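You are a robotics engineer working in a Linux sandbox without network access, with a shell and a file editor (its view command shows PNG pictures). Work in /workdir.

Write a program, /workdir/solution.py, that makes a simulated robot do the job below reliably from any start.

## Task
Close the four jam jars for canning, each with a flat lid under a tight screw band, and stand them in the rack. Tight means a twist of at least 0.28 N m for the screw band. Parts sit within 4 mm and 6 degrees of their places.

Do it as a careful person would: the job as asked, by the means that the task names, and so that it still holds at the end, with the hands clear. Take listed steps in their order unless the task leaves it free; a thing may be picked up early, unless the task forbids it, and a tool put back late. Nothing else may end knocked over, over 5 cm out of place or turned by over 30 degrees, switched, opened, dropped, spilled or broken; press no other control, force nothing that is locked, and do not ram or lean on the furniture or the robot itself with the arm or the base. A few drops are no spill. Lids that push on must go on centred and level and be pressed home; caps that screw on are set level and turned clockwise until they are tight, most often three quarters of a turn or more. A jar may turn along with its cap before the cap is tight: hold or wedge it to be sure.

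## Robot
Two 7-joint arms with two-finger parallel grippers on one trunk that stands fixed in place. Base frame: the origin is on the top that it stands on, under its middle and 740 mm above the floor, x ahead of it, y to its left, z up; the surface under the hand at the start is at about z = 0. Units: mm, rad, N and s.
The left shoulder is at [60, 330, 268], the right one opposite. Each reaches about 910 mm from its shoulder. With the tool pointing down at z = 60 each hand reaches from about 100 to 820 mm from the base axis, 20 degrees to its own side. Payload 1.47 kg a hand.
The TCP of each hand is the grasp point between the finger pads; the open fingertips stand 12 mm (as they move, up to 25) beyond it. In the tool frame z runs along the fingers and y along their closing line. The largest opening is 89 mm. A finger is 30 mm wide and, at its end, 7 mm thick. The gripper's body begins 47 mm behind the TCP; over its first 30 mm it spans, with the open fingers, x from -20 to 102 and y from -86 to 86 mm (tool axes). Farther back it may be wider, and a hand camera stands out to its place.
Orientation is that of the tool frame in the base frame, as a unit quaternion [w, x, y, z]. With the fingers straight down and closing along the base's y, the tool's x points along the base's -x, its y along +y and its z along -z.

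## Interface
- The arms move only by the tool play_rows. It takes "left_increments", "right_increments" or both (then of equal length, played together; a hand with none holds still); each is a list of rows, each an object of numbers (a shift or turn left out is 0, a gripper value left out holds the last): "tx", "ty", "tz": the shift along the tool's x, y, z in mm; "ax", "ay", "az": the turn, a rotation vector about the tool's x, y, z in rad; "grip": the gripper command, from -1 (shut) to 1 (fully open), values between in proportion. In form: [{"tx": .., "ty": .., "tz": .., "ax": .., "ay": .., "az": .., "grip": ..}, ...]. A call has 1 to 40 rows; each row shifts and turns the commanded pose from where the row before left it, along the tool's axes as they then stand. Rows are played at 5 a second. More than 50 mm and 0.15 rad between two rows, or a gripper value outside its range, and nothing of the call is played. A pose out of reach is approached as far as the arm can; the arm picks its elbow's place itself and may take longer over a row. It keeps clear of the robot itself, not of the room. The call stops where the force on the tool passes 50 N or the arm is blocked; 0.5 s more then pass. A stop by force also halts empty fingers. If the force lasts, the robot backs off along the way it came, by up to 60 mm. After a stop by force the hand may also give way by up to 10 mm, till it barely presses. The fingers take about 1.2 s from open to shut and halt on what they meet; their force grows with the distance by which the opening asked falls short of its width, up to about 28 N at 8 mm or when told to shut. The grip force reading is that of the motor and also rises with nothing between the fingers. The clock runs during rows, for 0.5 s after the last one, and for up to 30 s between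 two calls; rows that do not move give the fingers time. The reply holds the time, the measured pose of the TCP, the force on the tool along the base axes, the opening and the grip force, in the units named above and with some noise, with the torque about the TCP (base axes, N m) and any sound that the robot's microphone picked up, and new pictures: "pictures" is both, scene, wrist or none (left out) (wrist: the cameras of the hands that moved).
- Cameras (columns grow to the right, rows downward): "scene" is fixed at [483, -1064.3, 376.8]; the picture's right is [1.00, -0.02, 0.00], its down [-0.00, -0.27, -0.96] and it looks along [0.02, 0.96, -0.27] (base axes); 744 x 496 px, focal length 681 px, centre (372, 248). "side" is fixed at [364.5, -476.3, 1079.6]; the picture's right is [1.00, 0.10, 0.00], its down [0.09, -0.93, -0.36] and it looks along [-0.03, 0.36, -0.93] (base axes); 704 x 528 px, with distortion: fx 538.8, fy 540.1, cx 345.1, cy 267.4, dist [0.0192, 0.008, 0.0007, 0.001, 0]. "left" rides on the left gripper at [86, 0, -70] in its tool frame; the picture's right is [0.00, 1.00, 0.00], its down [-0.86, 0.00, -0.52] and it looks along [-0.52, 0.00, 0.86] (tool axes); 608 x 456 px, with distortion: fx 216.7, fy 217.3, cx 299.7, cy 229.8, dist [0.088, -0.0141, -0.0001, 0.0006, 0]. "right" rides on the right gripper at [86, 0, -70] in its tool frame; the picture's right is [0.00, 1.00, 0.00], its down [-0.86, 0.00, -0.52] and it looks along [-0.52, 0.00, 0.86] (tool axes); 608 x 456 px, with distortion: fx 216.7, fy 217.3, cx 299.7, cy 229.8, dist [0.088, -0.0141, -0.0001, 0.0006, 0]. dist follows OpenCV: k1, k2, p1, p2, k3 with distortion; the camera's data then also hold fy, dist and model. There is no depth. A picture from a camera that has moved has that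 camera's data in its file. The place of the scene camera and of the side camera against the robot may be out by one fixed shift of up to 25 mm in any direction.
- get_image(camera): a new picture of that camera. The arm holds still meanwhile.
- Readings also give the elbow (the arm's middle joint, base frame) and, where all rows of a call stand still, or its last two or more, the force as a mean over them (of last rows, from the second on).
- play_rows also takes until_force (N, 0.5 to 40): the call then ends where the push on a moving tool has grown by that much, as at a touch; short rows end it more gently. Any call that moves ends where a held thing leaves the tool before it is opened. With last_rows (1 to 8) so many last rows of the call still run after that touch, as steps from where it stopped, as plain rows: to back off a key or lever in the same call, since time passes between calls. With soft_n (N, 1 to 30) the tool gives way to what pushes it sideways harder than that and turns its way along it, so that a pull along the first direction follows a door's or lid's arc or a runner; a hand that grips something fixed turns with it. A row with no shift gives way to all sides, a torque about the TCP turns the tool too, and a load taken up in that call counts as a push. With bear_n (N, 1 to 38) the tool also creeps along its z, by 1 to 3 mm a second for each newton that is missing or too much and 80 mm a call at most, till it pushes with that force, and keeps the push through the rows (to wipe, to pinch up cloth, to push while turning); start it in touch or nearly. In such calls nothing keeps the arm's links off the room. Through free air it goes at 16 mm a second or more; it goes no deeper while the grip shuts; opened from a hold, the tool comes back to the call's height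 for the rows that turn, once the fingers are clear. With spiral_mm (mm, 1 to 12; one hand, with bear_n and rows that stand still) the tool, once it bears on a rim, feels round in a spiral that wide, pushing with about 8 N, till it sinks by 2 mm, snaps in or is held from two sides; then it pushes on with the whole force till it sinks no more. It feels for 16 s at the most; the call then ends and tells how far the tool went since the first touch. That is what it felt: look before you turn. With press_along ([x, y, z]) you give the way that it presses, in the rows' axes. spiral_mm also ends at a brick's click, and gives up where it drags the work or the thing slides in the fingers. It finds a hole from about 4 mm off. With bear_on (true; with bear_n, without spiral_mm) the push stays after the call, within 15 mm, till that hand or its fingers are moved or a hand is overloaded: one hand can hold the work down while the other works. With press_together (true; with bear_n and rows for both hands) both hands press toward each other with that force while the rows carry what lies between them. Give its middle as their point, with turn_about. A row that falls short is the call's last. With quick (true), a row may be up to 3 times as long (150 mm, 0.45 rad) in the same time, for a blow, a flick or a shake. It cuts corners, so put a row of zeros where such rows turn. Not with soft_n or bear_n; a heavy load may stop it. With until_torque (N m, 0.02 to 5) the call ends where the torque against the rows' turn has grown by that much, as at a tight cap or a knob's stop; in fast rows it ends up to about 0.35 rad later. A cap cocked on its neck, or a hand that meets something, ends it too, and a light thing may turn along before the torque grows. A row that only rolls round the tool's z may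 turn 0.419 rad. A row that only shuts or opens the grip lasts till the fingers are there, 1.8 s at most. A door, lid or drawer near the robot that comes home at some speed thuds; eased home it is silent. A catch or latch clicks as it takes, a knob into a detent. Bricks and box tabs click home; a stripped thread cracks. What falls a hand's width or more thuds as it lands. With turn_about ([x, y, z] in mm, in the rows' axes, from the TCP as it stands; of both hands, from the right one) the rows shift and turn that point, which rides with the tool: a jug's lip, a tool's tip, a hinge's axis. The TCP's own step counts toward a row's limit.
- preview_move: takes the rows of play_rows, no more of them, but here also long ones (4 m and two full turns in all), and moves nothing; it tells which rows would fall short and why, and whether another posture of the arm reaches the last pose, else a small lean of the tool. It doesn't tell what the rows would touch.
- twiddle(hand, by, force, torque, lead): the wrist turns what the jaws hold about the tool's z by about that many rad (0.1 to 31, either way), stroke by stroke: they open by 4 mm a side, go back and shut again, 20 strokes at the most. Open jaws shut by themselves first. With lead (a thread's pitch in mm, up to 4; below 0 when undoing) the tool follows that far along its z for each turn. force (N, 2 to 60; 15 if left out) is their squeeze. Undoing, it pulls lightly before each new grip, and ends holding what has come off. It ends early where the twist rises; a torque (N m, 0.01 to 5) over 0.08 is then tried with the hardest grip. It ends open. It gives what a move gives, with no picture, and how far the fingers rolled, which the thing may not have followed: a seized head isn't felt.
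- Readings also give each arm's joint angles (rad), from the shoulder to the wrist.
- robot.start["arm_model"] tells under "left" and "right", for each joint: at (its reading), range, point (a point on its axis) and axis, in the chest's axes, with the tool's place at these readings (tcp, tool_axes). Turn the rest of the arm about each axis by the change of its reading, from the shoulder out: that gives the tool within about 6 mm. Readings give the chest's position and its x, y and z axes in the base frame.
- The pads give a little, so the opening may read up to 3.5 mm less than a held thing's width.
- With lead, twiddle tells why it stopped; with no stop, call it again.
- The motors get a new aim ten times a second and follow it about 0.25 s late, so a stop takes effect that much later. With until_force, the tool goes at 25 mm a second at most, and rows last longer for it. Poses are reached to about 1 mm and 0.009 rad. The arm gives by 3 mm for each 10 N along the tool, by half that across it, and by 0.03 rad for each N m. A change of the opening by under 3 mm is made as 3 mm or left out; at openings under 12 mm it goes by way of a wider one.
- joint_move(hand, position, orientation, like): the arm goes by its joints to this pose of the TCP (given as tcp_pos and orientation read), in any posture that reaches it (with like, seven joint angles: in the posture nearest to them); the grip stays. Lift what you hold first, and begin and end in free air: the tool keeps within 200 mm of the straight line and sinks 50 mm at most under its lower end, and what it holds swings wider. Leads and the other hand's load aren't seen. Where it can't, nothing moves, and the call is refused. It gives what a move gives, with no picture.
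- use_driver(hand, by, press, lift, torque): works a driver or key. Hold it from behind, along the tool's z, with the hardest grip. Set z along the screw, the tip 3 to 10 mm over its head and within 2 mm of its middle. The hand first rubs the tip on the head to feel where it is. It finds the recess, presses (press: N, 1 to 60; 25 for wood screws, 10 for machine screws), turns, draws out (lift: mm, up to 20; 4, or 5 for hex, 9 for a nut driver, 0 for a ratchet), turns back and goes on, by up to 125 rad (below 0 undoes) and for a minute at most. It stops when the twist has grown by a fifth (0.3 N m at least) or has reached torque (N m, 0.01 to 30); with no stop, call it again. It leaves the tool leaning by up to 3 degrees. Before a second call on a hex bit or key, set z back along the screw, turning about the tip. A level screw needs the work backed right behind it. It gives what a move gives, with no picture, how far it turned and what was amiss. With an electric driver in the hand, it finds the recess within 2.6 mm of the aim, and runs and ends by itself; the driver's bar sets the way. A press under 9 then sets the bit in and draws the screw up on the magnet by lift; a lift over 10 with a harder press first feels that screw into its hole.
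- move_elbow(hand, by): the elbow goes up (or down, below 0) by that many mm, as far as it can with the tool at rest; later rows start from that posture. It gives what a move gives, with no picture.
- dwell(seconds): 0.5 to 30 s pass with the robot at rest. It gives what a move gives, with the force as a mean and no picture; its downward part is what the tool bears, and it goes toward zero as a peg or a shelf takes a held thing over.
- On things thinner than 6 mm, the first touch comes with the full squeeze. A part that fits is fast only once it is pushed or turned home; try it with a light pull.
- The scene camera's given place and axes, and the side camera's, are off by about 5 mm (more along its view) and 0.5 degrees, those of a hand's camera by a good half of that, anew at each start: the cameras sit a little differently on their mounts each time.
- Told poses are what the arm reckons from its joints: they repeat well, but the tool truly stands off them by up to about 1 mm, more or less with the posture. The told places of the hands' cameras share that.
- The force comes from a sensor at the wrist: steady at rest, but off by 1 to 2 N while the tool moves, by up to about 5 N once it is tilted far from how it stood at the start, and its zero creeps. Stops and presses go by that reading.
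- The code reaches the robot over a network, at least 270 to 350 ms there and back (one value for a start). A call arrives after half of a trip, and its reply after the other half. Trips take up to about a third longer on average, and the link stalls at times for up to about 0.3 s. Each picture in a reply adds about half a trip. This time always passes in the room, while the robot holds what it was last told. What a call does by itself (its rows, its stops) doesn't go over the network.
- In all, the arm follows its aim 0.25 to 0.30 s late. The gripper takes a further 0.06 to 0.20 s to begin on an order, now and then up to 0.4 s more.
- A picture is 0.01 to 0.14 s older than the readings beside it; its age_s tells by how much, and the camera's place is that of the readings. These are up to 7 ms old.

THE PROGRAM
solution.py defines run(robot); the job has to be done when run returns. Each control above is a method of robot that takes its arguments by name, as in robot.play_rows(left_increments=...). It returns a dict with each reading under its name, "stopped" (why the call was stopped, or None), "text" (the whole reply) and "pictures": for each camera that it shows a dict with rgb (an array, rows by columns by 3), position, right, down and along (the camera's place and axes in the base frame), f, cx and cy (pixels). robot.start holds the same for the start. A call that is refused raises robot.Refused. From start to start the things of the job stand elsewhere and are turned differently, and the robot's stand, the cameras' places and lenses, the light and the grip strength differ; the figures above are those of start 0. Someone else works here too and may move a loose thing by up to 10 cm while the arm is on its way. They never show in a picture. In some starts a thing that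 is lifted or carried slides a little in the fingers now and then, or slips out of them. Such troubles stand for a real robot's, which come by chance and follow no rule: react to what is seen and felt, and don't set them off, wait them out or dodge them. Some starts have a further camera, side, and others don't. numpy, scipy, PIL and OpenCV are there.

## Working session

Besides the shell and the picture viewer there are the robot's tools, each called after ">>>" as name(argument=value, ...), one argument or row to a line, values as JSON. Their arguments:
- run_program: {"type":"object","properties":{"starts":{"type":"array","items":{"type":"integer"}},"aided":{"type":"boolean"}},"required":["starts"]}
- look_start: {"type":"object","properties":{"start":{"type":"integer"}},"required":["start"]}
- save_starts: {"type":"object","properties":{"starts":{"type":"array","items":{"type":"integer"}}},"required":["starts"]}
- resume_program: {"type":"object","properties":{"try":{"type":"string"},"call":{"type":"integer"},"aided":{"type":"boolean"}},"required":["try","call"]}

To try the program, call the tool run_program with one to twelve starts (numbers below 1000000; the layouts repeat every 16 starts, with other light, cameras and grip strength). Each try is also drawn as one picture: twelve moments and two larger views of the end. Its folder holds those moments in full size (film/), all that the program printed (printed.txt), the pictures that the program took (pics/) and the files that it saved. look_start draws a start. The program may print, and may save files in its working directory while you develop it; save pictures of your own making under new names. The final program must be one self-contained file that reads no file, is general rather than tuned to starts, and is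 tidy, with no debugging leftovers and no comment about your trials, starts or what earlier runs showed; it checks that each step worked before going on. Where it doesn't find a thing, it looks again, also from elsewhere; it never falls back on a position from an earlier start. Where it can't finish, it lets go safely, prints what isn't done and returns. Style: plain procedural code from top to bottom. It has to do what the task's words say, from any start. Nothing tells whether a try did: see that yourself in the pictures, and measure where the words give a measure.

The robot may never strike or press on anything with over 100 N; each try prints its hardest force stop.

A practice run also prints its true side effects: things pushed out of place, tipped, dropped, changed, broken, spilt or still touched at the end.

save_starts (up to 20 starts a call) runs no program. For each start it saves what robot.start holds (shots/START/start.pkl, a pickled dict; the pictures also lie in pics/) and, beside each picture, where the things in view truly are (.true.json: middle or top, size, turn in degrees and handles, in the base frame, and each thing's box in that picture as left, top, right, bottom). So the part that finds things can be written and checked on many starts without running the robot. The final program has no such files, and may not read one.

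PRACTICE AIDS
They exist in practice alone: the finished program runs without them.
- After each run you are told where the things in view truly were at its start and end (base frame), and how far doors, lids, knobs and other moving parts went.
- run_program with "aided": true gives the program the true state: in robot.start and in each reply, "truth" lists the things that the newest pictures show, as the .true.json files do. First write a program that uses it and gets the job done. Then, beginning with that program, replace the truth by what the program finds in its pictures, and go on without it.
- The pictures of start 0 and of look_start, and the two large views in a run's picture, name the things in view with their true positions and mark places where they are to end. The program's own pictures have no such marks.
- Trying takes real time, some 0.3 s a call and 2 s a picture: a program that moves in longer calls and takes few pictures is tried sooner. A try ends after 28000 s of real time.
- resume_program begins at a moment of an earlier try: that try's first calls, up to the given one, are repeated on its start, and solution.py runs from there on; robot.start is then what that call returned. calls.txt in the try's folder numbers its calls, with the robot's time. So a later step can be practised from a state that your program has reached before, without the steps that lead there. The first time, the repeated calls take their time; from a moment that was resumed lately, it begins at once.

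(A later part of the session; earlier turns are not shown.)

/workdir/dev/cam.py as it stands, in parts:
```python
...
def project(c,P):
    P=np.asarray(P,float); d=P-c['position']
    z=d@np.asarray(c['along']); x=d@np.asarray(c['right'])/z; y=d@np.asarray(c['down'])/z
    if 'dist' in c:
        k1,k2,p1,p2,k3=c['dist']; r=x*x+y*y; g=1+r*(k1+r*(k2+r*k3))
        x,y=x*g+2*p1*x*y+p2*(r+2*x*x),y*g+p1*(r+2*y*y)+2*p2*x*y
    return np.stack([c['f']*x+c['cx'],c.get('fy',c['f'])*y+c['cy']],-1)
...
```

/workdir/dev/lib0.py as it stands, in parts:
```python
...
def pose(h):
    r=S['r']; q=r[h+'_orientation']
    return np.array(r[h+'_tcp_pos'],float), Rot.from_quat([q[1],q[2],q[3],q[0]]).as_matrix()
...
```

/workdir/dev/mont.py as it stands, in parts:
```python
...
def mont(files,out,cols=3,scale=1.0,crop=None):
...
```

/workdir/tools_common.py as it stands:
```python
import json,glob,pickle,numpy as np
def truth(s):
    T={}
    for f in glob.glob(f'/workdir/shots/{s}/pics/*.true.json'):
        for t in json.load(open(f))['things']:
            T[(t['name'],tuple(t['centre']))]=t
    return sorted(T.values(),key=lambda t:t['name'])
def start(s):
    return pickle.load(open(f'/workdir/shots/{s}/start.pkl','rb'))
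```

View /workdir/view/m.png

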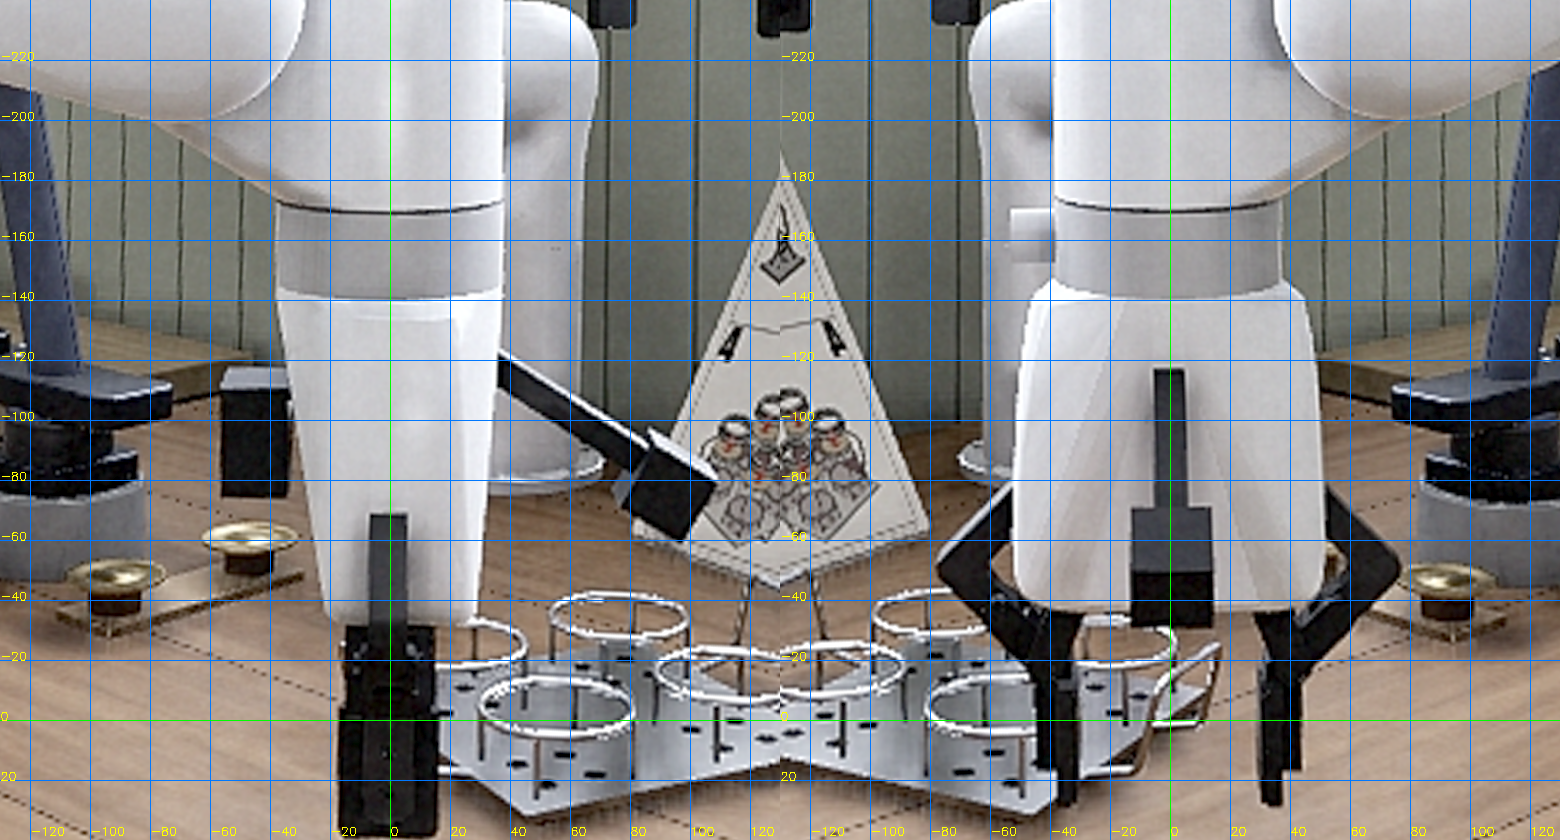

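```bash
cd /workdir
cat > dev/kin.py <<'E'
import numpy as np
from scipy.spatial.transform import Rotation as Rot
def frames(m,q):
    """rigid motion of each link relative to the 'at' posture"""
    q=np.atleast_2d(q); T=np.tile(np.eye(4),(len(q),1,1)); out=[]
    for j in range(7):
        a=np.array(m['axis'][j]); a=a/np.linalg.norm(a); p=np.array(m['point'][j])+[0,0,268]
        R=Rot.from_rotvec((q[:,j]-m['at'][j])[:,None]*a).as_matrix()
        A=np.tile(np.eye(4),(len(q),1,1)); A[:,:3,:3]=R; A[:,:3,3]=p-R@p
        T=T@A; out.append(T)
    return out
E
python3 -c "
import sys; sys.path.insert(0,'dev')
from kin import *; from tools_common import *
np.set_printoptions(precision=2,suppress=True)
for s in (0,5):
 for h in ('left','right'):
    m=start(s)['arm_model'][h]; F=frames(m,np.zeros(7))
    print(h)
    for j in range(7):
        T=F[j][0]; print(j+1,T[:3,:3]@(np.array(m['point'][j])+[0,0,268])+T[:3,3],T[:3,:3]@m['axis'][j])
    print(T[:3,:3]@(np.array(m['tcp'])+[0,0,268])+T[:3,3],(T[:3,:3]@np.array(m['tool_axes']).T).T.ravel())
for s in range(16):
    d=start(s); print(s,d['left_joint angles'],d['left_elbow'],d['right_joint angles'],d['right_elbow'])
"
```

```text
left
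1 [ 60. 330. 268.] [ 0.  0. -1.]
2 [ 60. 330. 268.] [-0.  1.  0.]
3 [ 59.94 329.99 561.04] [ 0. -0. -1.]
4 [112.45 330.   561.1 ] [-0.  1. -0.]
5 [ 34.96 329.93 903.67] [-0.  0. -1.]
6 [ 34.96 329.93 903.67] [-0.  1. -0.]
7 [ -41.    329.98 1000.74] [-0. -0. -1.]
[ -40.94  330.07 1150.54] [-1. -0.  0.  0. -1.  0.  0.  0.  1.]
right
1 [  60. -330.  268.] [0. 0. 1.]
2 [  60. -330.  268.] [-0.  1.  0.]
3 [  60.06 -329.98  561.06] [ 0. -0.  1.]
4 [ 112.59 -330.04  561.01] [-0.  1.  0.]
5 [  35.16 -330.03  903.46] [ 0. -0.  1.]
6 [  35.16 -330.03  903.46] [-0.  1.  0.]
7 [ -40.87 -330.   1000.42] [0. 0. 1.]
[ -40.81 -330.   1150.22] [-1. -0.  0.  0. -1.  0.  0.  0.  1.]
left
1 [ 60. 330. 268.] [ 0.  0. -1.]
2 [ 60. 330. 268.] [-0.  1. -0.]
3 [ 60.03 330.02 560.99] [-0.  0. -1.]
4 [112.55 330.01 561.04] [-0.  1.  0.]
5 [ 35.11 329.92 903.52] [ 0.  0. -1.]
6 [ 35.11 329.92 903.52] [-0.  1.  0.]
7 [ -40.93  330.   1000.47] [ 0.  0. -1.]
[ -41.01  330.   1150.27] [-1. -0. -0.  0. -1. -0. -0. -0.  1.]
right
1 [  60. -330.  268.] [0. 0. 1.]
2 [  60. -330.  268.] [0. 1. 0.]
3 [  60.   -330.02  561.03] [-0.  0.  1.]
4 [ 112.48 -330.04  560.99] [ 0.  1. -0.]
5 [  34.94 -330.    903.51] [-0.  0.  1.]
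6 [  34.94 -330.    903.51] [ 0.  1. -0.]
7 [ -41.06 -329.96 1000.48] [0. 0. 1.]
[ -41.05 -329.94 1150.28] [-1.  0.  0. -0. -1.  0.  0.  0.  1.]
0 [0.766, -0.241, -0.098, 2.07, -0.024, 1.309, -2.463] [50.1, 347.0, 565.2] [1.059, -0.789, -0.606, 2.248, -0.417, 1.583, -2.541] [-1.1, -499.9, 504.9]
1 [0.897, -0.398, -0.49, 2.276, -0.195, 1.227, -2.635] [35.1, 401.0, 556.0] [-0.901, -0.276, 0.276, 2.124, 0.079, 1.286, 2.485] [52.0, -297.0, 564.0]
2 [0.974, -0.782, -0.623, 2.183, -0.424, 1.632, -2.669] [-14.0, 493.0, 506.0] [0.469, 0.147, 0.239, 1.6, -0.035, 1.398, -2.431] [138.0, -277.0, 549.9]
3 [0.628, 0.271, 0.154, 1.648, -0.044, 1.227, -2.351] [159.0, 248.0, 536.0] [-1.299, -0.304, 0.81, 1.923, 0.22, 1.435, 2.601] [81.9, -268.9, 558.0]
4 [0.688, -0.222, -0.239, 2.161, -0.056, 1.197, -2.667] [55.9, 349.0, 565.1] [1.518, -0.794, -0.869, 2.037, -0.578, 1.667, -2.377] [91.2, -517.1, 497.9]
5 [0.443, 0.037, 0.166, 1.901, -0.007, 1.204, -2.531] [113.1, 294.9, 558.9] [1.335, -0.979, -0.787, 2.206, -0.637, 1.712, -2.421] [44.1, -555.1, 462.1]
6 [1.248, -0.49, -0.745, 2.197, -0.332, 1.33, -2.494] [60.9, 440.0, 544.9] [0.932, -0.346, -0.274, 2.068, -0.091, 1.408, -2.454] [40.9, -379.8, 560.9]
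7 [0.771, 0.045, 0.068, 1.709, -0.003, 1.389, -2.302] [105.0, 282.0, 558.0] [-0.922, -0.716, 0.456, 2.292, 0.295, 1.515, 2.555] [-16.0, -191.1, 520.2]
8 [0.473, 0.148, 0.234, 1.646, -0.035, 1.351, -2.429] [138.0, 276.1, 549.9] [-1.077, -0.445, 0.853, 2.258, 0.356, 1.208, 2.735] [49.9, -226.9, 547.1]
9 [1.002, -0.716, -0.785, 2.251, -0.485, 1.454, -2.724] [3.0, 487.9, 514.0] [0.496, 0.138, 0.201, 1.656, -0.028, 1.349, -2.44] [135.1, -276.8, 551.0]
10 [-0.887, -0.48, 0.541, 2.311, 0.251, 1.26, 2.665] [21.0, 239.0, 549.1] [0.754, 0.077, 0.103, 1.6, -0.009, 1.463, -2.285] [111.0, -275.0, 555.9]
11 [0.457, 0.161, 0.244, 1.801, -0.042, 1.185, -2.426] [142.0, 276.0, 548.9] [-1.086, -0.265, 0.759, 2.009, 0.187, 1.33, 2.754] [73.0, -277.9, 561.0]
12 [-0.941, -0.475, 0.318, 2.203, 0.145, 1.396, 2.459] [21.0, 248.0, 551.9] [0.812, 0.11, 0.072, 1.707, -0.009, 1.325, -2.257] [115.0, -265.9, 553.0]
13 [1.412, -0.915, -1.121, 2.035, -0.796, 1.606, -2.665] [71.8, 553.0, 464.9] [0.513, 0.03, 0.093, 1.887, -0.003, 1.225, -2.534] [110.9, -296.0, 558.8]
14 [-1.007, -0.239, 0.677, 2.182, 0.162, 1.152, 2.73] [72.1, 287.0, 562.1] [0.55, 0.166, 0.164, 1.679, -0.028, 1.3, -2.423] [139.9, -270.9, 548.9]
15 [1.079, -0.382, -0.644, 2.295, -0.246, 1.168, -2.573] [54.9, 407.1, 556.0] [0.866, -0.278, -0.403, 2.107, -0.112, 1.292, -2.634] [54.1, -369.2, 563.0]
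```

>>> save_starts(
  starts=[16,17,18,19,20,21,22,23,24,25,26,27,28,29,30,31,100004,500011,900006,777777],
)

```text
shots/16: start.pkl, pics/000_scene.true.json, pics/000_right.true.json, pics/000_left.true.json, pics/000_side.true.json
shots/17: start.pkl, pics/000_scene.true.json, pics/000_right.true.json, pics/000_left.true.json, pics/000_side.true.json
shots/18: start.pkl, pics/000_scene.true.json, pics/000_right.true.json, pics/000_left.true.json, pics/000_side.true.json
shots/19: start.pkl, pics/000_scene.true.json, pics/000_right.true.json, pics/000_left.true.json, pics/000_side.true.json
shots/20: start.pkl, pics/000_scene.true.json, pics/000_right.true.json, pics/000_left.true.json, pics/000_side.true.json
shots/21: start.pkl, pics/000_scene.true.json, pics/000_right.true.json, pics/000_left.true.json, pics/000_side.true.json
shots/22: start.pkl, pics/000_scene.true.json, pics/000_right.true.json, pics/000_left.true.json, pics/000_side.true.json
shots/23: start.pkl, pics/000_scene.true.json, pics/000_right.true.json, pics/000_left.true.json, pics/000_side.true.json
shots/24: start.pkl, pics/000_scene.true.json, pics/000_right.true.json, pics/000_left.true.json, pics/000_side.true.json
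shots/25: start.pkl, pics/000_scene.true.json, pics/000_right.true.json, pics/000_left.true.json, pics/000_side.true.json
shots/26: start.pkl, pics/000_scene.true.json, pics/000_right.true.json, pics/000_left.true.json, pics/000_side.true.json
shots/27: start.pkl, pics/000_scene.true.json, pics/000_right.true.json, pics/000_left.true.json, pics/000_side.true.json
shots/28: start.pkl, pics/000_scene.true.json, pics/000_right.true.json, pics/000_left.true.json, pics/000_side.true.json
shots/29: start.pkl, pics/000_scene.true.json, pics/000_right.true.json, pics/000_left.true.json, pics/000_side.true.json
shots/30: start.pkl, pics/000_scene.true.json, pics/000_right.true.json, pics/000_left.true.json, pics/000_side.true.json
shots/31: start.pkl, pics/000_scene.true.json, pics/000_right.true.json, pics/000_left.true.json, pics/000_side.true.json
shots/100004: start.pkl, pics/000_scene.true.json, pics/000_right.true.json, pics/000_left.true.json, pics/000_side.true.json
shots/500011: start.pkl, pics/000_scene.true.json, pics/000_right.true.json, pics/000_left.true.json, pics/000_side.true.json
shots/900006: start.pkl, pics/000_scene.true.json, pics/000_right.true.json, pics/000_left.true.json, pics/000_side.true.json
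shots/777777: start.pkl, pics/000_scene.true.json, pics/000_right.true.json, pics/000_left.true.json, pics/000_side.true.json
```

```bash
cd /workdir; python3 -c "
from tools_common import *
for s in list(range(16,32))+[100004,500011,900006,777777]:
    a=truth(s);b=truth(s%16); d=start(s); e=start(s%16)
    dd=[min(np.hypot(*(np.array(t['centre'])-u['centre'])[:2]) for u in b if u['name']==t['name']) for t in a]
    print(s,len(a),np.round(max(dd)),np.round(np.array(d['left_tcp_pos'])-e['left_tcp_pos']),np.round(d['pictures']['scene']['position']-e['pictures']['scene']['position']),list(d['pictures']),d['pictures']['left']['f'])
from PIL import Image
W=Image.new('RGB',(372*4,248*3))
for k,i in enumerate([16,17,18,19,20,21,22,27,100004,500011,900006,777777]):
    W.paste(Image.open(f'shots/{i}/pics/000_scene.png').resize((372,248),Image.LANCZOS),((k%4)*372,(k//4)*248))
W.save('view/m.png')
"
```

```text
16 14 0.0 [136. -48. -63.] [-105. -328.  170.] ['scene', 'right', 'left', 'side'] 216.7
17 14 0.0 [-79.  -2.  85.] [-267. -136.  140.] ['scene', 'right', 'left', 'side'] 216.7
18 14 0.0 [ 98.  43. -48.] [153. -91.  86.] ['scene', 'right', 'left', 'side'] 216.7
19 14 0.0 [-75. -22.  82.] [-236.  324.    3.] ['scene', 'right', 'left', 'side'] 216.7
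20 14 0.0 [  4. -11.  15.] [356. -96. 170.] ['scene', 'right', 'left', 'side'] 216.7
21 14 0.0 [ 50. -68.  32.] [ -17. -369.   76.] ['scene', 'right', 'left', 'side'] 216.7
22 14 1.0 [-74. -12.  50.] [ 121. -392. -264.] ['scene', 'right', 'left', 'side'] 216.7
23 14 0.0 [73. 20. 11.] [79. 34. 40.] ['scene', 'right', 'left', 'side'] 216.7
24 14 0.0 [ -0.  19. -29.] [ 406. -234.  -17.] ['scene', 'right', 'left', 'side'] 216.7
25 14 0.0 [-31.  48.  51.] [-294.  103. -169.] ['scene', 'right', 'left', 'side'] 216.7
26 14 0.0 [-21.   6.  82.] [  60.   38. -185.] ['scene', 'right', 'left', 'side'] 216.7
27 14 0.0 [69. 73. 20.] [ 1467. -1395.     9.] ['scene', 'right', 'left', 'side'] 216.7
28 14 0.0 [ 70. -42. -20.] [ -63.   98. -118.] ['scene', 'right', 'left', 'side'] 216.7
29 14 0.0 [-21. -33. -10.] [-231.   91.   -1.] ['scene', 'right', 'left', 'side'] 216.7
30 14 0.0 [-25. -82.  55.] [ 264. -152.   67.] ['scene', 'right', 'left', 'side'] 216.7
31 14 0.0 [  8. -18.   1.] [ 14. -46. 101.] ['scene', 'right', 'left', 'side'] 216.7
100004 14 0.0 [-58. -52.  48.] [135. 161.  65.] ['scene', 'right', 'left', 'side'] 216.7
500011 14 0.0 [32. 21. 95.] [ 1072. -1106.   174.] ['scene', 'right', 'left', 'side'] 216.7
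900006 14 0.0 [ 20.  69. -40.] [-75.  45. -51.] ['scene', 'right', 'left', 'side'] 216.7
777777 14 0.0 [ 77. 111.  -4.] [167. -79. 108.] ['scene', 'right', 'left', 'side'] 216.7
```

View /workdir/view/m.png

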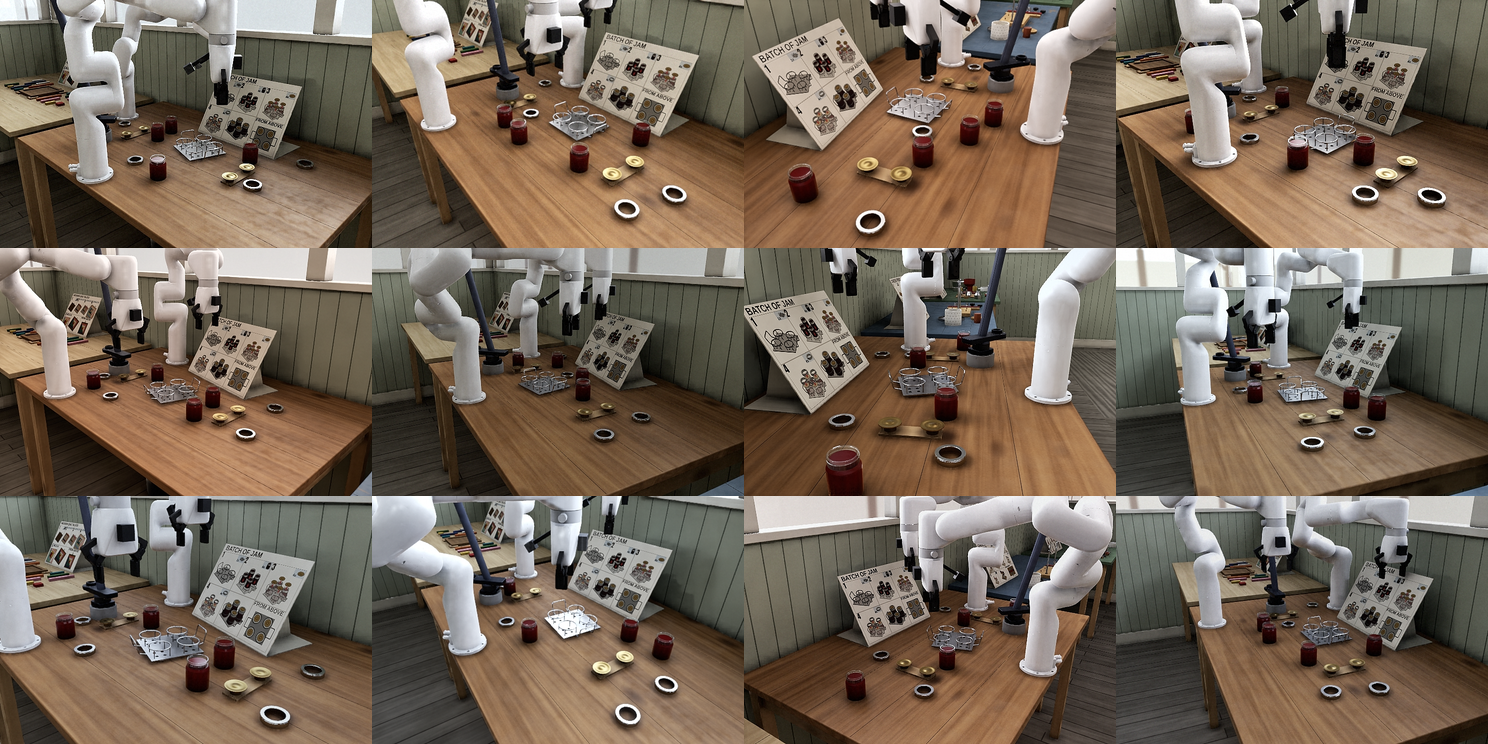

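```bash
cd /workdir; cat > dev/carve.py <<'E'
import sys; sys.path[:0]=['dev','.']
from kin import *; from tools_common import *; from cam import *; from mont import *
import os
SS=[int(s) for s in os.listdir('shots')]
D=[start(s) for s in SS]
def masks(c):
    im=c['rgb'].astype(np.float32)+1; mx=im.max(2); mn=im.min(2); sat=1-mn/mx
    white=(sat<0.2)&(mx>75)&(im[...,1]<1.025*(im[...,0]+im[...,2])/2)
    dark=((im[...,2]>0.9*im[...,0])&(mx<150))|(mx<30)
    return white,dark
M=[{k:masks(d['pictures'][k]) for k in ('scene','side')} for d in D]
def carve(link,box,hands,step=6,thr=0.9,which=0):
    ax=[np.arange(a,b,step) for a,b in box]; G=np.stack(np.meshgrid(*ax,indexing='ij'),-1).astype(float); P0=G.reshape(-1,3)
    yes=np.zeros(len(P0)); n=np.zeros(len(P0))
    for d,ms in zip(D,M):
        for h in hands:
            P=P0
            if h:
                m=d['arm_model'][h]; P=P0+[60,330 if h=='left' else -330,268]
                if link>0:
                    T=np.linalg.inv(frames(m,np.zeros(7))[link-1][0]); P=P@T[:3,:3].T+T[:3,3]
            for k in ms:
                c=d['pictures'][k]; u=np.round(project(c,P)).astype(int); H,W=ms[k][0].shape
                ok=(u[:,0]>=0)&(u[:,0]<W)&(u[:,1]>=0)&(u[:,1]<H)&((P-c['position'])@c['along']>50)
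                n+=ok; yes[ok]+=ms[k][which][u[ok,1],u[ok,0]]
    V=(yes/np.maximum(n,5)).reshape(G.shape[:3]); out=[]
    for a in (1,0):
        im=np.clip((V.max(a).T[::-1]-0.6)/0.4,0,1); im=cv2.resize((im**2*255).astype(np.uint8),None,fx=step,fy=step,interpolation=0); im=np.dstack([im]*3)
        x0=box[1-a][0]-step//2; z1=ax[2][-1]+step//2
        for x in range(-400,400,50):
            cv2.line(im,(x-x0,0),(x-x0,2000),(0,200,0) if x==0 else (0,90,200),1); cv2.putText(im,str(x),(x-x0,10),0,0.35,(255,255,0))
        for z in range(-400,1000,50):
            cv2.line(im,(0,z1-z),(2000,z1-z),(0,90,200),1); cv2.putText(im,str(z),(0,z1-z),0,0.35,(255,80,0))
        cv2.putText(im,f"L{link} {'yx'[a]}z",(30,30),0,0.5,(255,0,255)); out.append(im)
    return out
B=('left','right'); b=(-150,150)
o=carve(1,[b,b,(-270,110)],B)+carve(2,[b,b,(-100,280)],B)+carve(3,[b,b,(50,430)],B)+carve(4,[b,b,(200,580)],B)+carve(5,[b,b,(380,760)],B)+carve(6,[(-200,100),b,(500,880)],B)+carve(0,[(-200,100),b,(0,380)],[None],which=1)+carve(0,[(-300,0),b,(380,760)],[None],which=1)+carve(0,[b,b,(-270,110)],B)
mont(o,'view/m.png',6)
E
time python3 dev/carve.py
```

```text
real	0m12.515s
user	0m20.123s
sys	0m2.062s
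```

View /workdir/view/m.png

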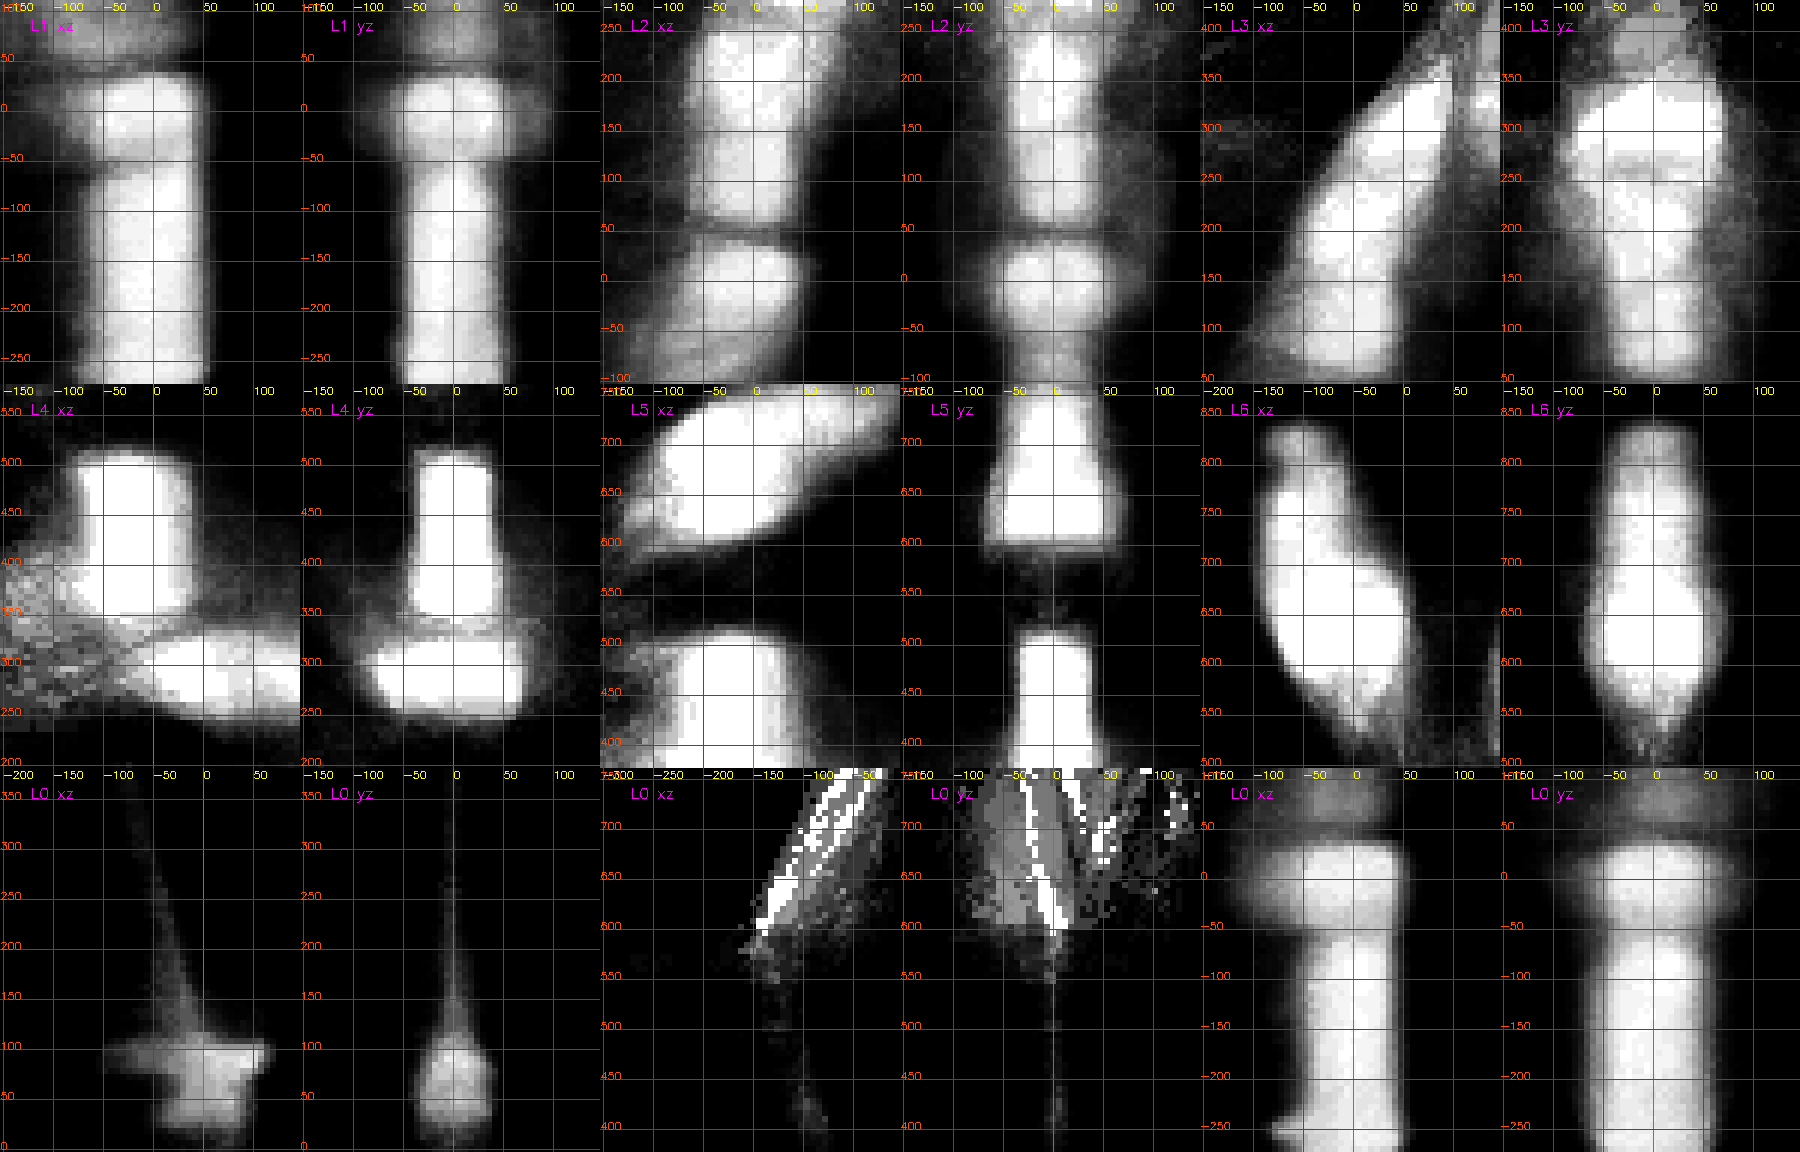

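```bash
cd /workdir; sed -i "s/P=P0+\[60,330 if h=='left' else -330,268\]/P=P0*[1,-1 if h=='left' else 1,1]+[60,330 if h=='left' else -330,268]/; s/^o=carve.*/o=carve(1,[b,b,(-270,110)],B)+carve(2,[b,b,(-100,280)],B)+carve(3,[b,b,(50,430)],B)+carve(4,[b,b,(200,580)],B)+carve(5,[b,b,(380,760)],B)+carve(6,[(-200,100),b,(500,880)],B)/" dev/carve.py; python3 dev/carve.py
```

```text
(no output)
```

View /workdir/view/m.png

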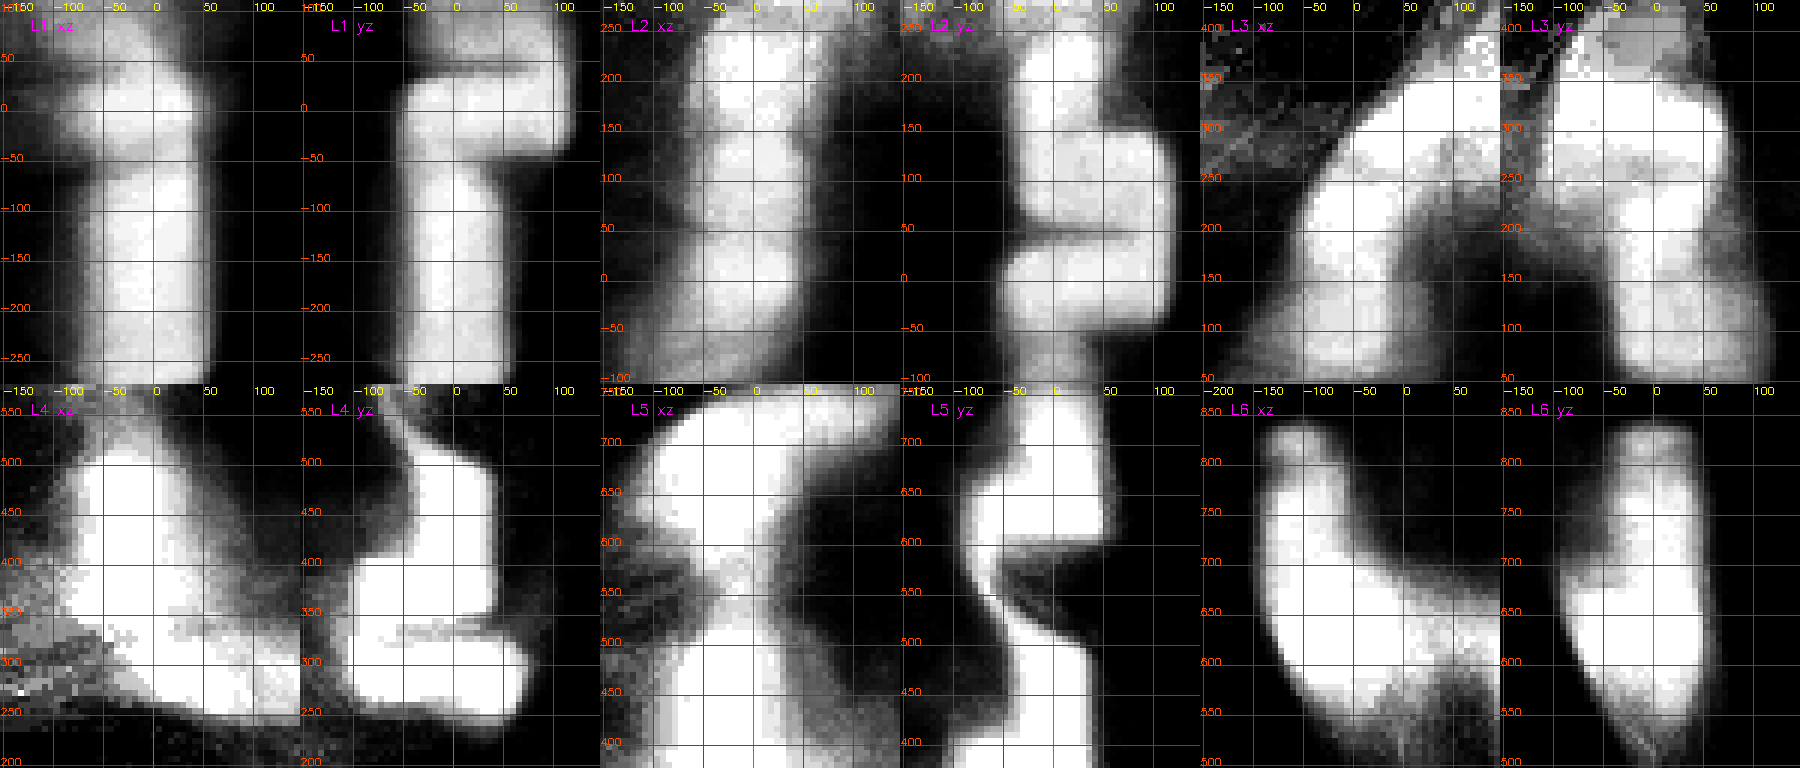

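```bash
cd /workdir; mkdir -p parts; cat > parts/p10_head.py <<'E'
"""Close four jam jars with flat lids and screw bands and stand them in the rack.

The hand cameras find the things. Each jar gets a lid and then a band, which is
run down while the jar stands on the table. One hand then lifts the jar by its
band into the other hand, twists the band tight and lowers the jar into the rack.
Lengths are in mm, angles in rad, forces in N and torques in N m.
"""
import itertools

import cv2
import numpy as np
from scipy import ndimage
from scipy.optimize import least_squares
from scipy.spatial.transform import Rotation

HANDS = ("left", "right")
OTHER = {"left": "right", "right": "left"}
MIRROR = {"left": -1.0, "right": 1.0}
UP = np.array([0.0, 0.0, 1.0])
FULL_OPENING = 89.0

# Capsules (link, end, end, radius) round the right arm with all joints at zero,
# from its shoulder. The left arm is its mirror image.
ARM_CAPSULES = (
    (0, (0, 0, -250), (0, 0, -20), 55), (0, (-75, 0, -245), (-75, 0, -245), 25),
    (2, (0, -10, 0), (0, 72, 0), 52), (2, (0, 75, 50), (0, 75, 105), 50),
    (3, (0, 5, 105), (0, 0, 225), 52), (3, (52, 25, 293), (52, -70, 293), 52),
    (4, (12, -66, 335), (-25, -62, 375), 46), (4, (-25, 0, 380), (-25, 0, 485), 44),
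    (5, (-25, -35, 510), (-25, -72, 580), 34), (5, (-25, -62, 635), (-25, 15, 635), 44),
    (6, (-60, 0, 640), (-95, 0, 630), 47), (6, (-101, 0, 670), (-101, 0, 735), 41),
)

state = {}


class Trouble(Exception):
    """A step did not work out as planned."""


# ---------------------------------------------------------------- geometry

def wrap(angle):
    return (angle + np.pi) % (2 * np.pi) - np.pi


def heading(angle):
    angle = np.asarray(angle, float)
    return np.stack([np.cos(angle), np.sin(angle), np.zeros_like(angle)], -1)


def bearing(vector):
    return np.arctan2(vector[..., 1], vector[..., 0])


def length(vector):
    return np.linalg.norm(vector, axis=-1)


def apart(a, b):
    """Level distance between places."""
    return length((a - b)[..., :2])


def at_height(place, z):
    return np.array([place[0], place[1], z], float)


def turn(rotation_vector):
    return Rotation.from_rotvec(rotation_vector).as_matrix()


def turn_vector(axes):
    return Rotation.from_matrix(axes).as_rotvec()


def tool_down(yaw, lean=0.0, toward=0.0):
    """Tool axes with the camera on the side yaw and the fingers leaning toward a bearing."""
    x = heading(yaw)
    return turn(lean * np.cross(heading(toward), UP)) @ np.stack([x, np.cross(x, UP), -UP], 1)


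def tip_length(opening):
    """How far the fingertips stand beyond the TCP; they swing on links of 55 mm."""
    return np.sqrt(55.0 ** 2 - (35.5 - (FULL_OPENING - opening) / 2) ** 2) - 30.0

E
cat > parts/p20_kin.py <<'E'

# ---------------------------------------------------------------- arm model

def link_motions(points, axes, angles):
    """Turn and shift of each link, from the base out, for each row of joint angles."""
    spin = np.tile(np.eye(3), (len(angles), 1, 1))
    shift = np.zeros((len(angles), 3))
    motions = [(spin, shift)]
    for point, axis, angle in zip(points, axes, angles.T):
        step = turn(angle[:, None] * axis)
        shift = shift + np.einsum("nij,nj->ni", spin, point - step @ point)
        spin = spin @ step
        motions.append((spin, shift))
    return motions


def string_balls(capsules):
    """Rows of (link, x, y, z, radius) that fill the capsules."""
    balls = []
    for link, a, b, radius in capsules:
        count = int(np.ceil(length(np.subtract(a, b)) / radius)) + 1
        balls += [(link, *middle, radius) for middle in np.linspace(a, b, count)]
    return np.array(balls)


def read_arm(start, hand):
    """The arm's joints, tool and links as they stand with all joints at zero."""
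    model = start["arm_model"][hand]
    chest = np.array(start["chest position"])
    points = np.array(model["point"]) + chest
    axes = np.array(model["axis"]) / length(np.array(model["axis"]))[:, None]
    motions = [(spin[0], shift[0]) for spin, shift in link_motions(points, axes, -np.array([model["at"]]))]
    spin, shift = motions[7]
    balls = string_balls(ARM_CAPSULES)
    balls[:, 1:4] = balls[:, 1:4] * [1, MIRROR[hand], 1] + points[0]
    return {
        "points": np.array([s @ point + t for (s, t), point in zip(motions, points)]),
        "axes": np.array([s @ axis for (s, _), axis in zip(motions, axes)]),
        "tcp": spin @ (np.array(model["tcp"]) + chest) + shift,
        "tool": turn(turn_vector(spin @ np.array(model["tool_axes"]).T)),
        "range": np.array(model["range"]),
        "shoulder": points[0],
        "balls": balls,
    }


def forward(hand, angles):
    """TCP places, tool axes and link motions for rows of joint angles."""
    arm = state["arms"][hand]
    motions = link_motions(arm["points"], arm["axes"], np.atleast_2d(angles))
    spin, shift = motions[7]
    return spin @ arm["tcp"] + shift, spin @ arm["tool"], motions


def solve(hand, places, axes, seeds):
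    """Joint angles near the seeds for the poses, and whether each of them reaches its pose."""
    arm = state["arms"][hand]
    angles = np.array(np.atleast_2d(seeds), float)
    lever = 300.0
    for _ in range(25):
        tcp, tool, motions = forward(hand, angles)
        error = np.hstack([(places - tcp) / lever, turn_vector(axes @ tool.transpose(0, 2, 1))])
        if np.abs(error).max() < 1e-4:
            break
        columns = []
        for (spin, shift), point, axis in zip(motions, arm["points"], arm["axes"]):
            along = spin @ axis
            columns.append(np.hstack([np.cross(along, tcp - spin @ point - shift) / lever, along]))
        jacobian = np.stack(columns, 2)
        square = jacobian @ jacobian.transpose(0, 2, 1) + 1e-3 * np.eye(6)
        step = (jacobian.transpose(0, 2, 1) @ np.linalg.solve(square, error[..., None]))[..., 0]
        angles += step / np.maximum(1, np.abs(step).max(1, keepdims=True) / 0.3)
    return angles, np.abs(error).max(1) < 2e-3


def elbow_up(hand, places, axes):
    """Postures with the elbow straight up that come close to the poses, as seeds."""
    arm = state["arms"][hand]
    upper, fore = arm["points"][3] - arm["points"][1], arm["points"][5] - arm["points"][3]
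    offset, _, tool_length = np.abs(arm["tcp"] - arm["points"][5])
    wrist = places - tool_length * axes[:, :, 2] - arm["shoulder"]
    out = heading(bearing(wrist))
    pitch = np.arctan2((axes[:, :, 2] * out).sum(1), -axes[:, 2, 2]).clip(-0.7, 0.7)
    radius, height = length(wrist[:, :2]) - offset * np.cos(pitch), wrist[:, 2] - offset * np.sin(pitch)
    a, b, c = length(upper), length(fore), np.hypot(radius, height)
    rise = np.arccos(np.clip((a * a + c * c - b * b) / (2 * a * c), -1, 1))
    bend = np.arccos(np.clip((c * c - a * a - b * b) / (2 * a * b), -1, 1))
    angles = np.zeros((len(places), 7))
    angles[:, 0] = MIRROR[hand] * bearing(wrist)
    angles[:, 1] = np.arctan2(radius, height) - rise - np.arctan2(upper[0], upper[2])
    angles[:, 3] = bend + np.arctan2(upper[0], upper[2]) - np.arctan2(fore[0], fore[2])
    angles[:, 5] = np.pi - pitch - angles[:, 1] - angles[:, 3]
    rest = forward(hand, angles)[1].transpose(0, 2, 1) @ axes
    angles[:, 6] = MIRROR[hand] * np.arctan2(rest[:, 1, 0] - rest[:, 0, 1], rest[:, 0, 0] + rest[:, 1, 1])
    return angles


def joint_room(hand, angles):
    """How far the postures are from a joint's end or from a stretched elbow."""
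    low, high = state["arms"][hand]["range"].T
    return np.minimum(np.minimum(angles - low, high - angles).min(-1), angles[..., 3] - 0.55)


def hand_balls(opening):
    """Balls round the gripper and its camera, in tool axes."""
    half, tip = opening / 2, tip_length(opening)
    capsules = [(7, (3, -28, -66), (3, 28, -66), 27), (7, (0, -16, -110), (0, 16, -110), 38),
                (7, (91, 0, -77), (91, 0, -77), 21), (7, (50, 0, -112), (70, 0, -98), 13)]
    for side in (-1, 1):
        capsules += [(7, (-10, side * (half + 4), tip - 6), (10, side * (half + 4), tip - 6), 6),
                     (7, (-8, side * (half + 8), tip - 22), (8, side * (half + 8), tip - 22), 9),
                     (7, (0, side * (half + 16), tip - 45), (0, side * (half + 34), tip - 73), 14),
                     (7, (-44, side * 9, -87), (-44, side * 9, -102), 16)]
    return string_balls(capsules)


def arm_balls(hand, angles, opening, load=None):
    """Middles, radii and link numbers of the balls round an arm. A load counts as link 8."""
    tcp, tool, motions = forward(hand, angles)
    links, gripper = state["arms"][hand]["balls"], hand_balls(opening)
    if load is not None:
        gripper = np.vstack([gripper, load])
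    middles = [motions[int(ball[0])][0] @ ball[1:4] + motions[int(ball[0])][1] for ball in links]
    middles += [tool @ ball[1:4] + tcp for ball in gripper]
    balls = np.vstack([links, gripper])
    return np.stack(middles, 1), balls[:, 4], balls[:, 0]

E
cat > dev/t_hold.py <<'E'
import sys; sys.path[:0]=['dev','.']
from tools_common import *
exec(open('parts/p10_head.py').read()+open('parts/p20_kin.py').read())
np.set_printoptions(precision=2,suppress=True,linewidth=160)
d=start(4); state['arms']={h:read_arm(d,h) for h in HANDS}
for h in HANDS:
    print(forward(h,d[h+'_joint angles'])[0],d[h+'_tcp_pos'])
    P=np.array([[400,0,100.],[800,0,20]]);R=np.array([tool_down(1.),tool_down(0,0.5,0)])
    s=elbow_up(h,P,R); q,ok=solve(h,P,R,s); print(s,q,ok)
h='right'
for M in ([300,-100,200],[400,-50,200],[450,50,200]):
  M=np.array(M,float); az=bearing(M-state['arms'][h]['shoulder']); print(M,apart(M,state['arms'][h]['shoulder']))
  for da in range(-150,181,30):
    a=az+np.radians(da)
    # lean in steps from the vertical
    q=None
    W=M-247*tool_down(a+np.pi,1.4,a)[:,2]
    for lean in np.linspace(0,1.4,8):
        R=tool_down(a+np.pi,lean,a)[None]; P=(W+247*R[0,:,2])[None]
        if q is None:q=elbow_up(h,P,R)
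        q,ok=solve(h,P,R,q)
    q[:,6]=wrap(q[:,6])
    c,r,l=arm_balls(h,q,89)
    print(da,q[0],ok,joint_room(h,q),'low',(c[0,:,2]-r)[(l>2)&(l<7)].min().round())
E
python3 dev/t_hold.py
```

```text
[[434.61 159.22 265.32]] [434.7, 159.2, 265.7]
[[0.77 0.19 0.   2.2  0.   0.75 1.77]
 [0.49 1.3  0.   0.76 0.   0.63 0.44]] [[ 0.77  0.19 -0.    2.2   0.    0.75  1.77]
 [ 0.54  1.3  -0.19  0.76 -0.1   0.65  0.59]] [ True  True]
[[ 416.17 -263.71  348.31]] [416.4, -263.4, 348.0]
[[ 0.77  0.19  0.    2.2   0.    0.75 -0.23]
 [ 0.49  1.3   0.    0.76  0.    0.63  0.44]] [[ 0.77  0.19  0.    2.2   0.    0.75 -0.23]
 [ 0.54  1.3  -0.19  0.76 -0.1   0.65  0.59]] [ True  True]
[ 300. -100.  200.] 332.4876087916661
-150 [ 1.13  0.67 -0.14  1.58 -0.32  2.24 -0.34] [ True] [0.87] low 184.0
-120 [ 1.49  0.49 -0.28  1.92 -0.58  1.97 -0.51] [ True] [1.13] low 184.0
-90 [ 1.78  0.23 -0.37  2.31 -0.88  1.73 -0.53] [ True] [0.85] low 184.0
-60 [ 1.62 -0.11 -0.08  2.72 -1.27  1.56 -0.5 ] [ True] [0.44] low 184.0
-30 [ 0.33 -1.42  1.52  3.26 -0.34 -0.03 -1.27] [ True] [-0.1] low 184.0
0 [ 0.09 -1.75 -1.11  3.88  0.12  0.02  1.91] [ True] [-0.72] low 115.0
30 [ 1.2  -1.42 -1.52  3.26  0.34 -0.03  1.27] [ True] [-0.1] low 162.0
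60 [-0.09 -0.11  0.08  2.72  1.27  1.56  0.5 ] [ True] [0.44] low 184.0
90 [-0.25  0.23  0.37  2.31  0.88  1.73  0.53] [ True] [0.85] low 184.0
120 [0.04 0.49 0.28 1.92 0.58 1.97 0.51] [ True] [1.13] low 184.0
150 [0.4  0.67 0.14 1.58 0.32 2.24 0.34] [ True] [0.87] low 184.0
180 [ 0.76  0.74 -0.    1.43 -0.    2.37 -0.  ] [ True] [0.74] low 184.0
[400. -50. 200.] 440.53150852124077
-150 [ 1.01  1.17 -0.21  0.73 -0.45  2.54 -0.63] [ True] [0.18] low 184.0
-120 [ 1.35  0.8  -0.36  1.45 -0.63  2.03 -0.73] [ True] [0.9] low 184.0
-90 [ 1.68  0.5  -0.52  1.99 -0.91  1.61 -0.71] [ True] [1.17] low 184.0
-60 [ 1.82  0.16 -0.59  2.44 -1.41  1.37 -0.58] [ True] [0.72] low 184.0
-30 [ 1.   -0.18  0.06  2.79 -2.09  1.09 -0.45] [ True] [0.37] low 184.0
0 [ 0.69  0.4  -0.    2.9  -0.   -1.56 -3.14] [ True] [-0.09] low 124.0
30 [ 0.38 -0.18 -0.06  2.79  2.1   1.09  0.45] [ True] [0.37] low 184.0
60 [-0.44  0.16  0.59  2.44  1.41  1.37  0.58] [ True] [0.72] low 184.0
90 [-0.3   0.5   0.52  1.99  0.91  1.61  0.71] [ True] [1.17] low 184.0
120 [0.03 0.8  0.36 1.45 0.63 2.03 0.73] [ True] [0.9] low 184.0
150 [0.37 1.17 0.21 0.73 0.45 2.54 0.62] [ True] [0.18] low 184.0
180 [ 0.69  1.18 -0.    0.65  0.    2.7  -0.  ] [False] [0.1] low 183.0
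[450.  50. 200.] 544.5897630326887
-150 [ 1.3   1.37 -1.    0.68 -0.02  2.41 -1.05] [False] [0.13] low 181.0
-120 [ 1.25  1.43 -0.64  0.38 -0.54  2.28 -1.19] [ True] [-0.17] low 184.0
-90 [ 1.65  0.8  -0.6   1.59 -0.85  1.54 -0.92] [ True] [1.04] low 184.0
-60 [ 2.01  0.55 -0.92  2.13 -1.28  1.02 -0.73] [ True] [1.03] low 184.0
-30 [ 2.33  0.54 -1.37  2.39 -2.12  0.61 -0.18] [ True] [0.73] low 184.0
0 [ 0.77  0.49  0.    2.57 -0.   -1.32  3.14] [ True] [-0.09] low 123.0
30 [-0.78  0.53  1.37  2.39  2.12  0.62  0.18] [ True] [0.77] low 184.0
60 [-0.47  0.55  0.92  2.13  1.28  1.02  0.73] [ True] [1.03] low 184.0
90 [-0.11  0.8   0.6   1.59  0.85  1.54  0.92] [ True] [1.04] low 184.0
120 [0.29 1.43 0.64 0.38 0.55 2.28 1.19] [ True] [-0.17] low 170.0
150 [0.24 1.36 0.99 0.68 0.02 2.41 1.05] [False] [0.13] low 181.0
180 [ 0.77  1.16 -0.    0.67  0.    2.62 -0.  ] [False] [0.12] low 182.0
```

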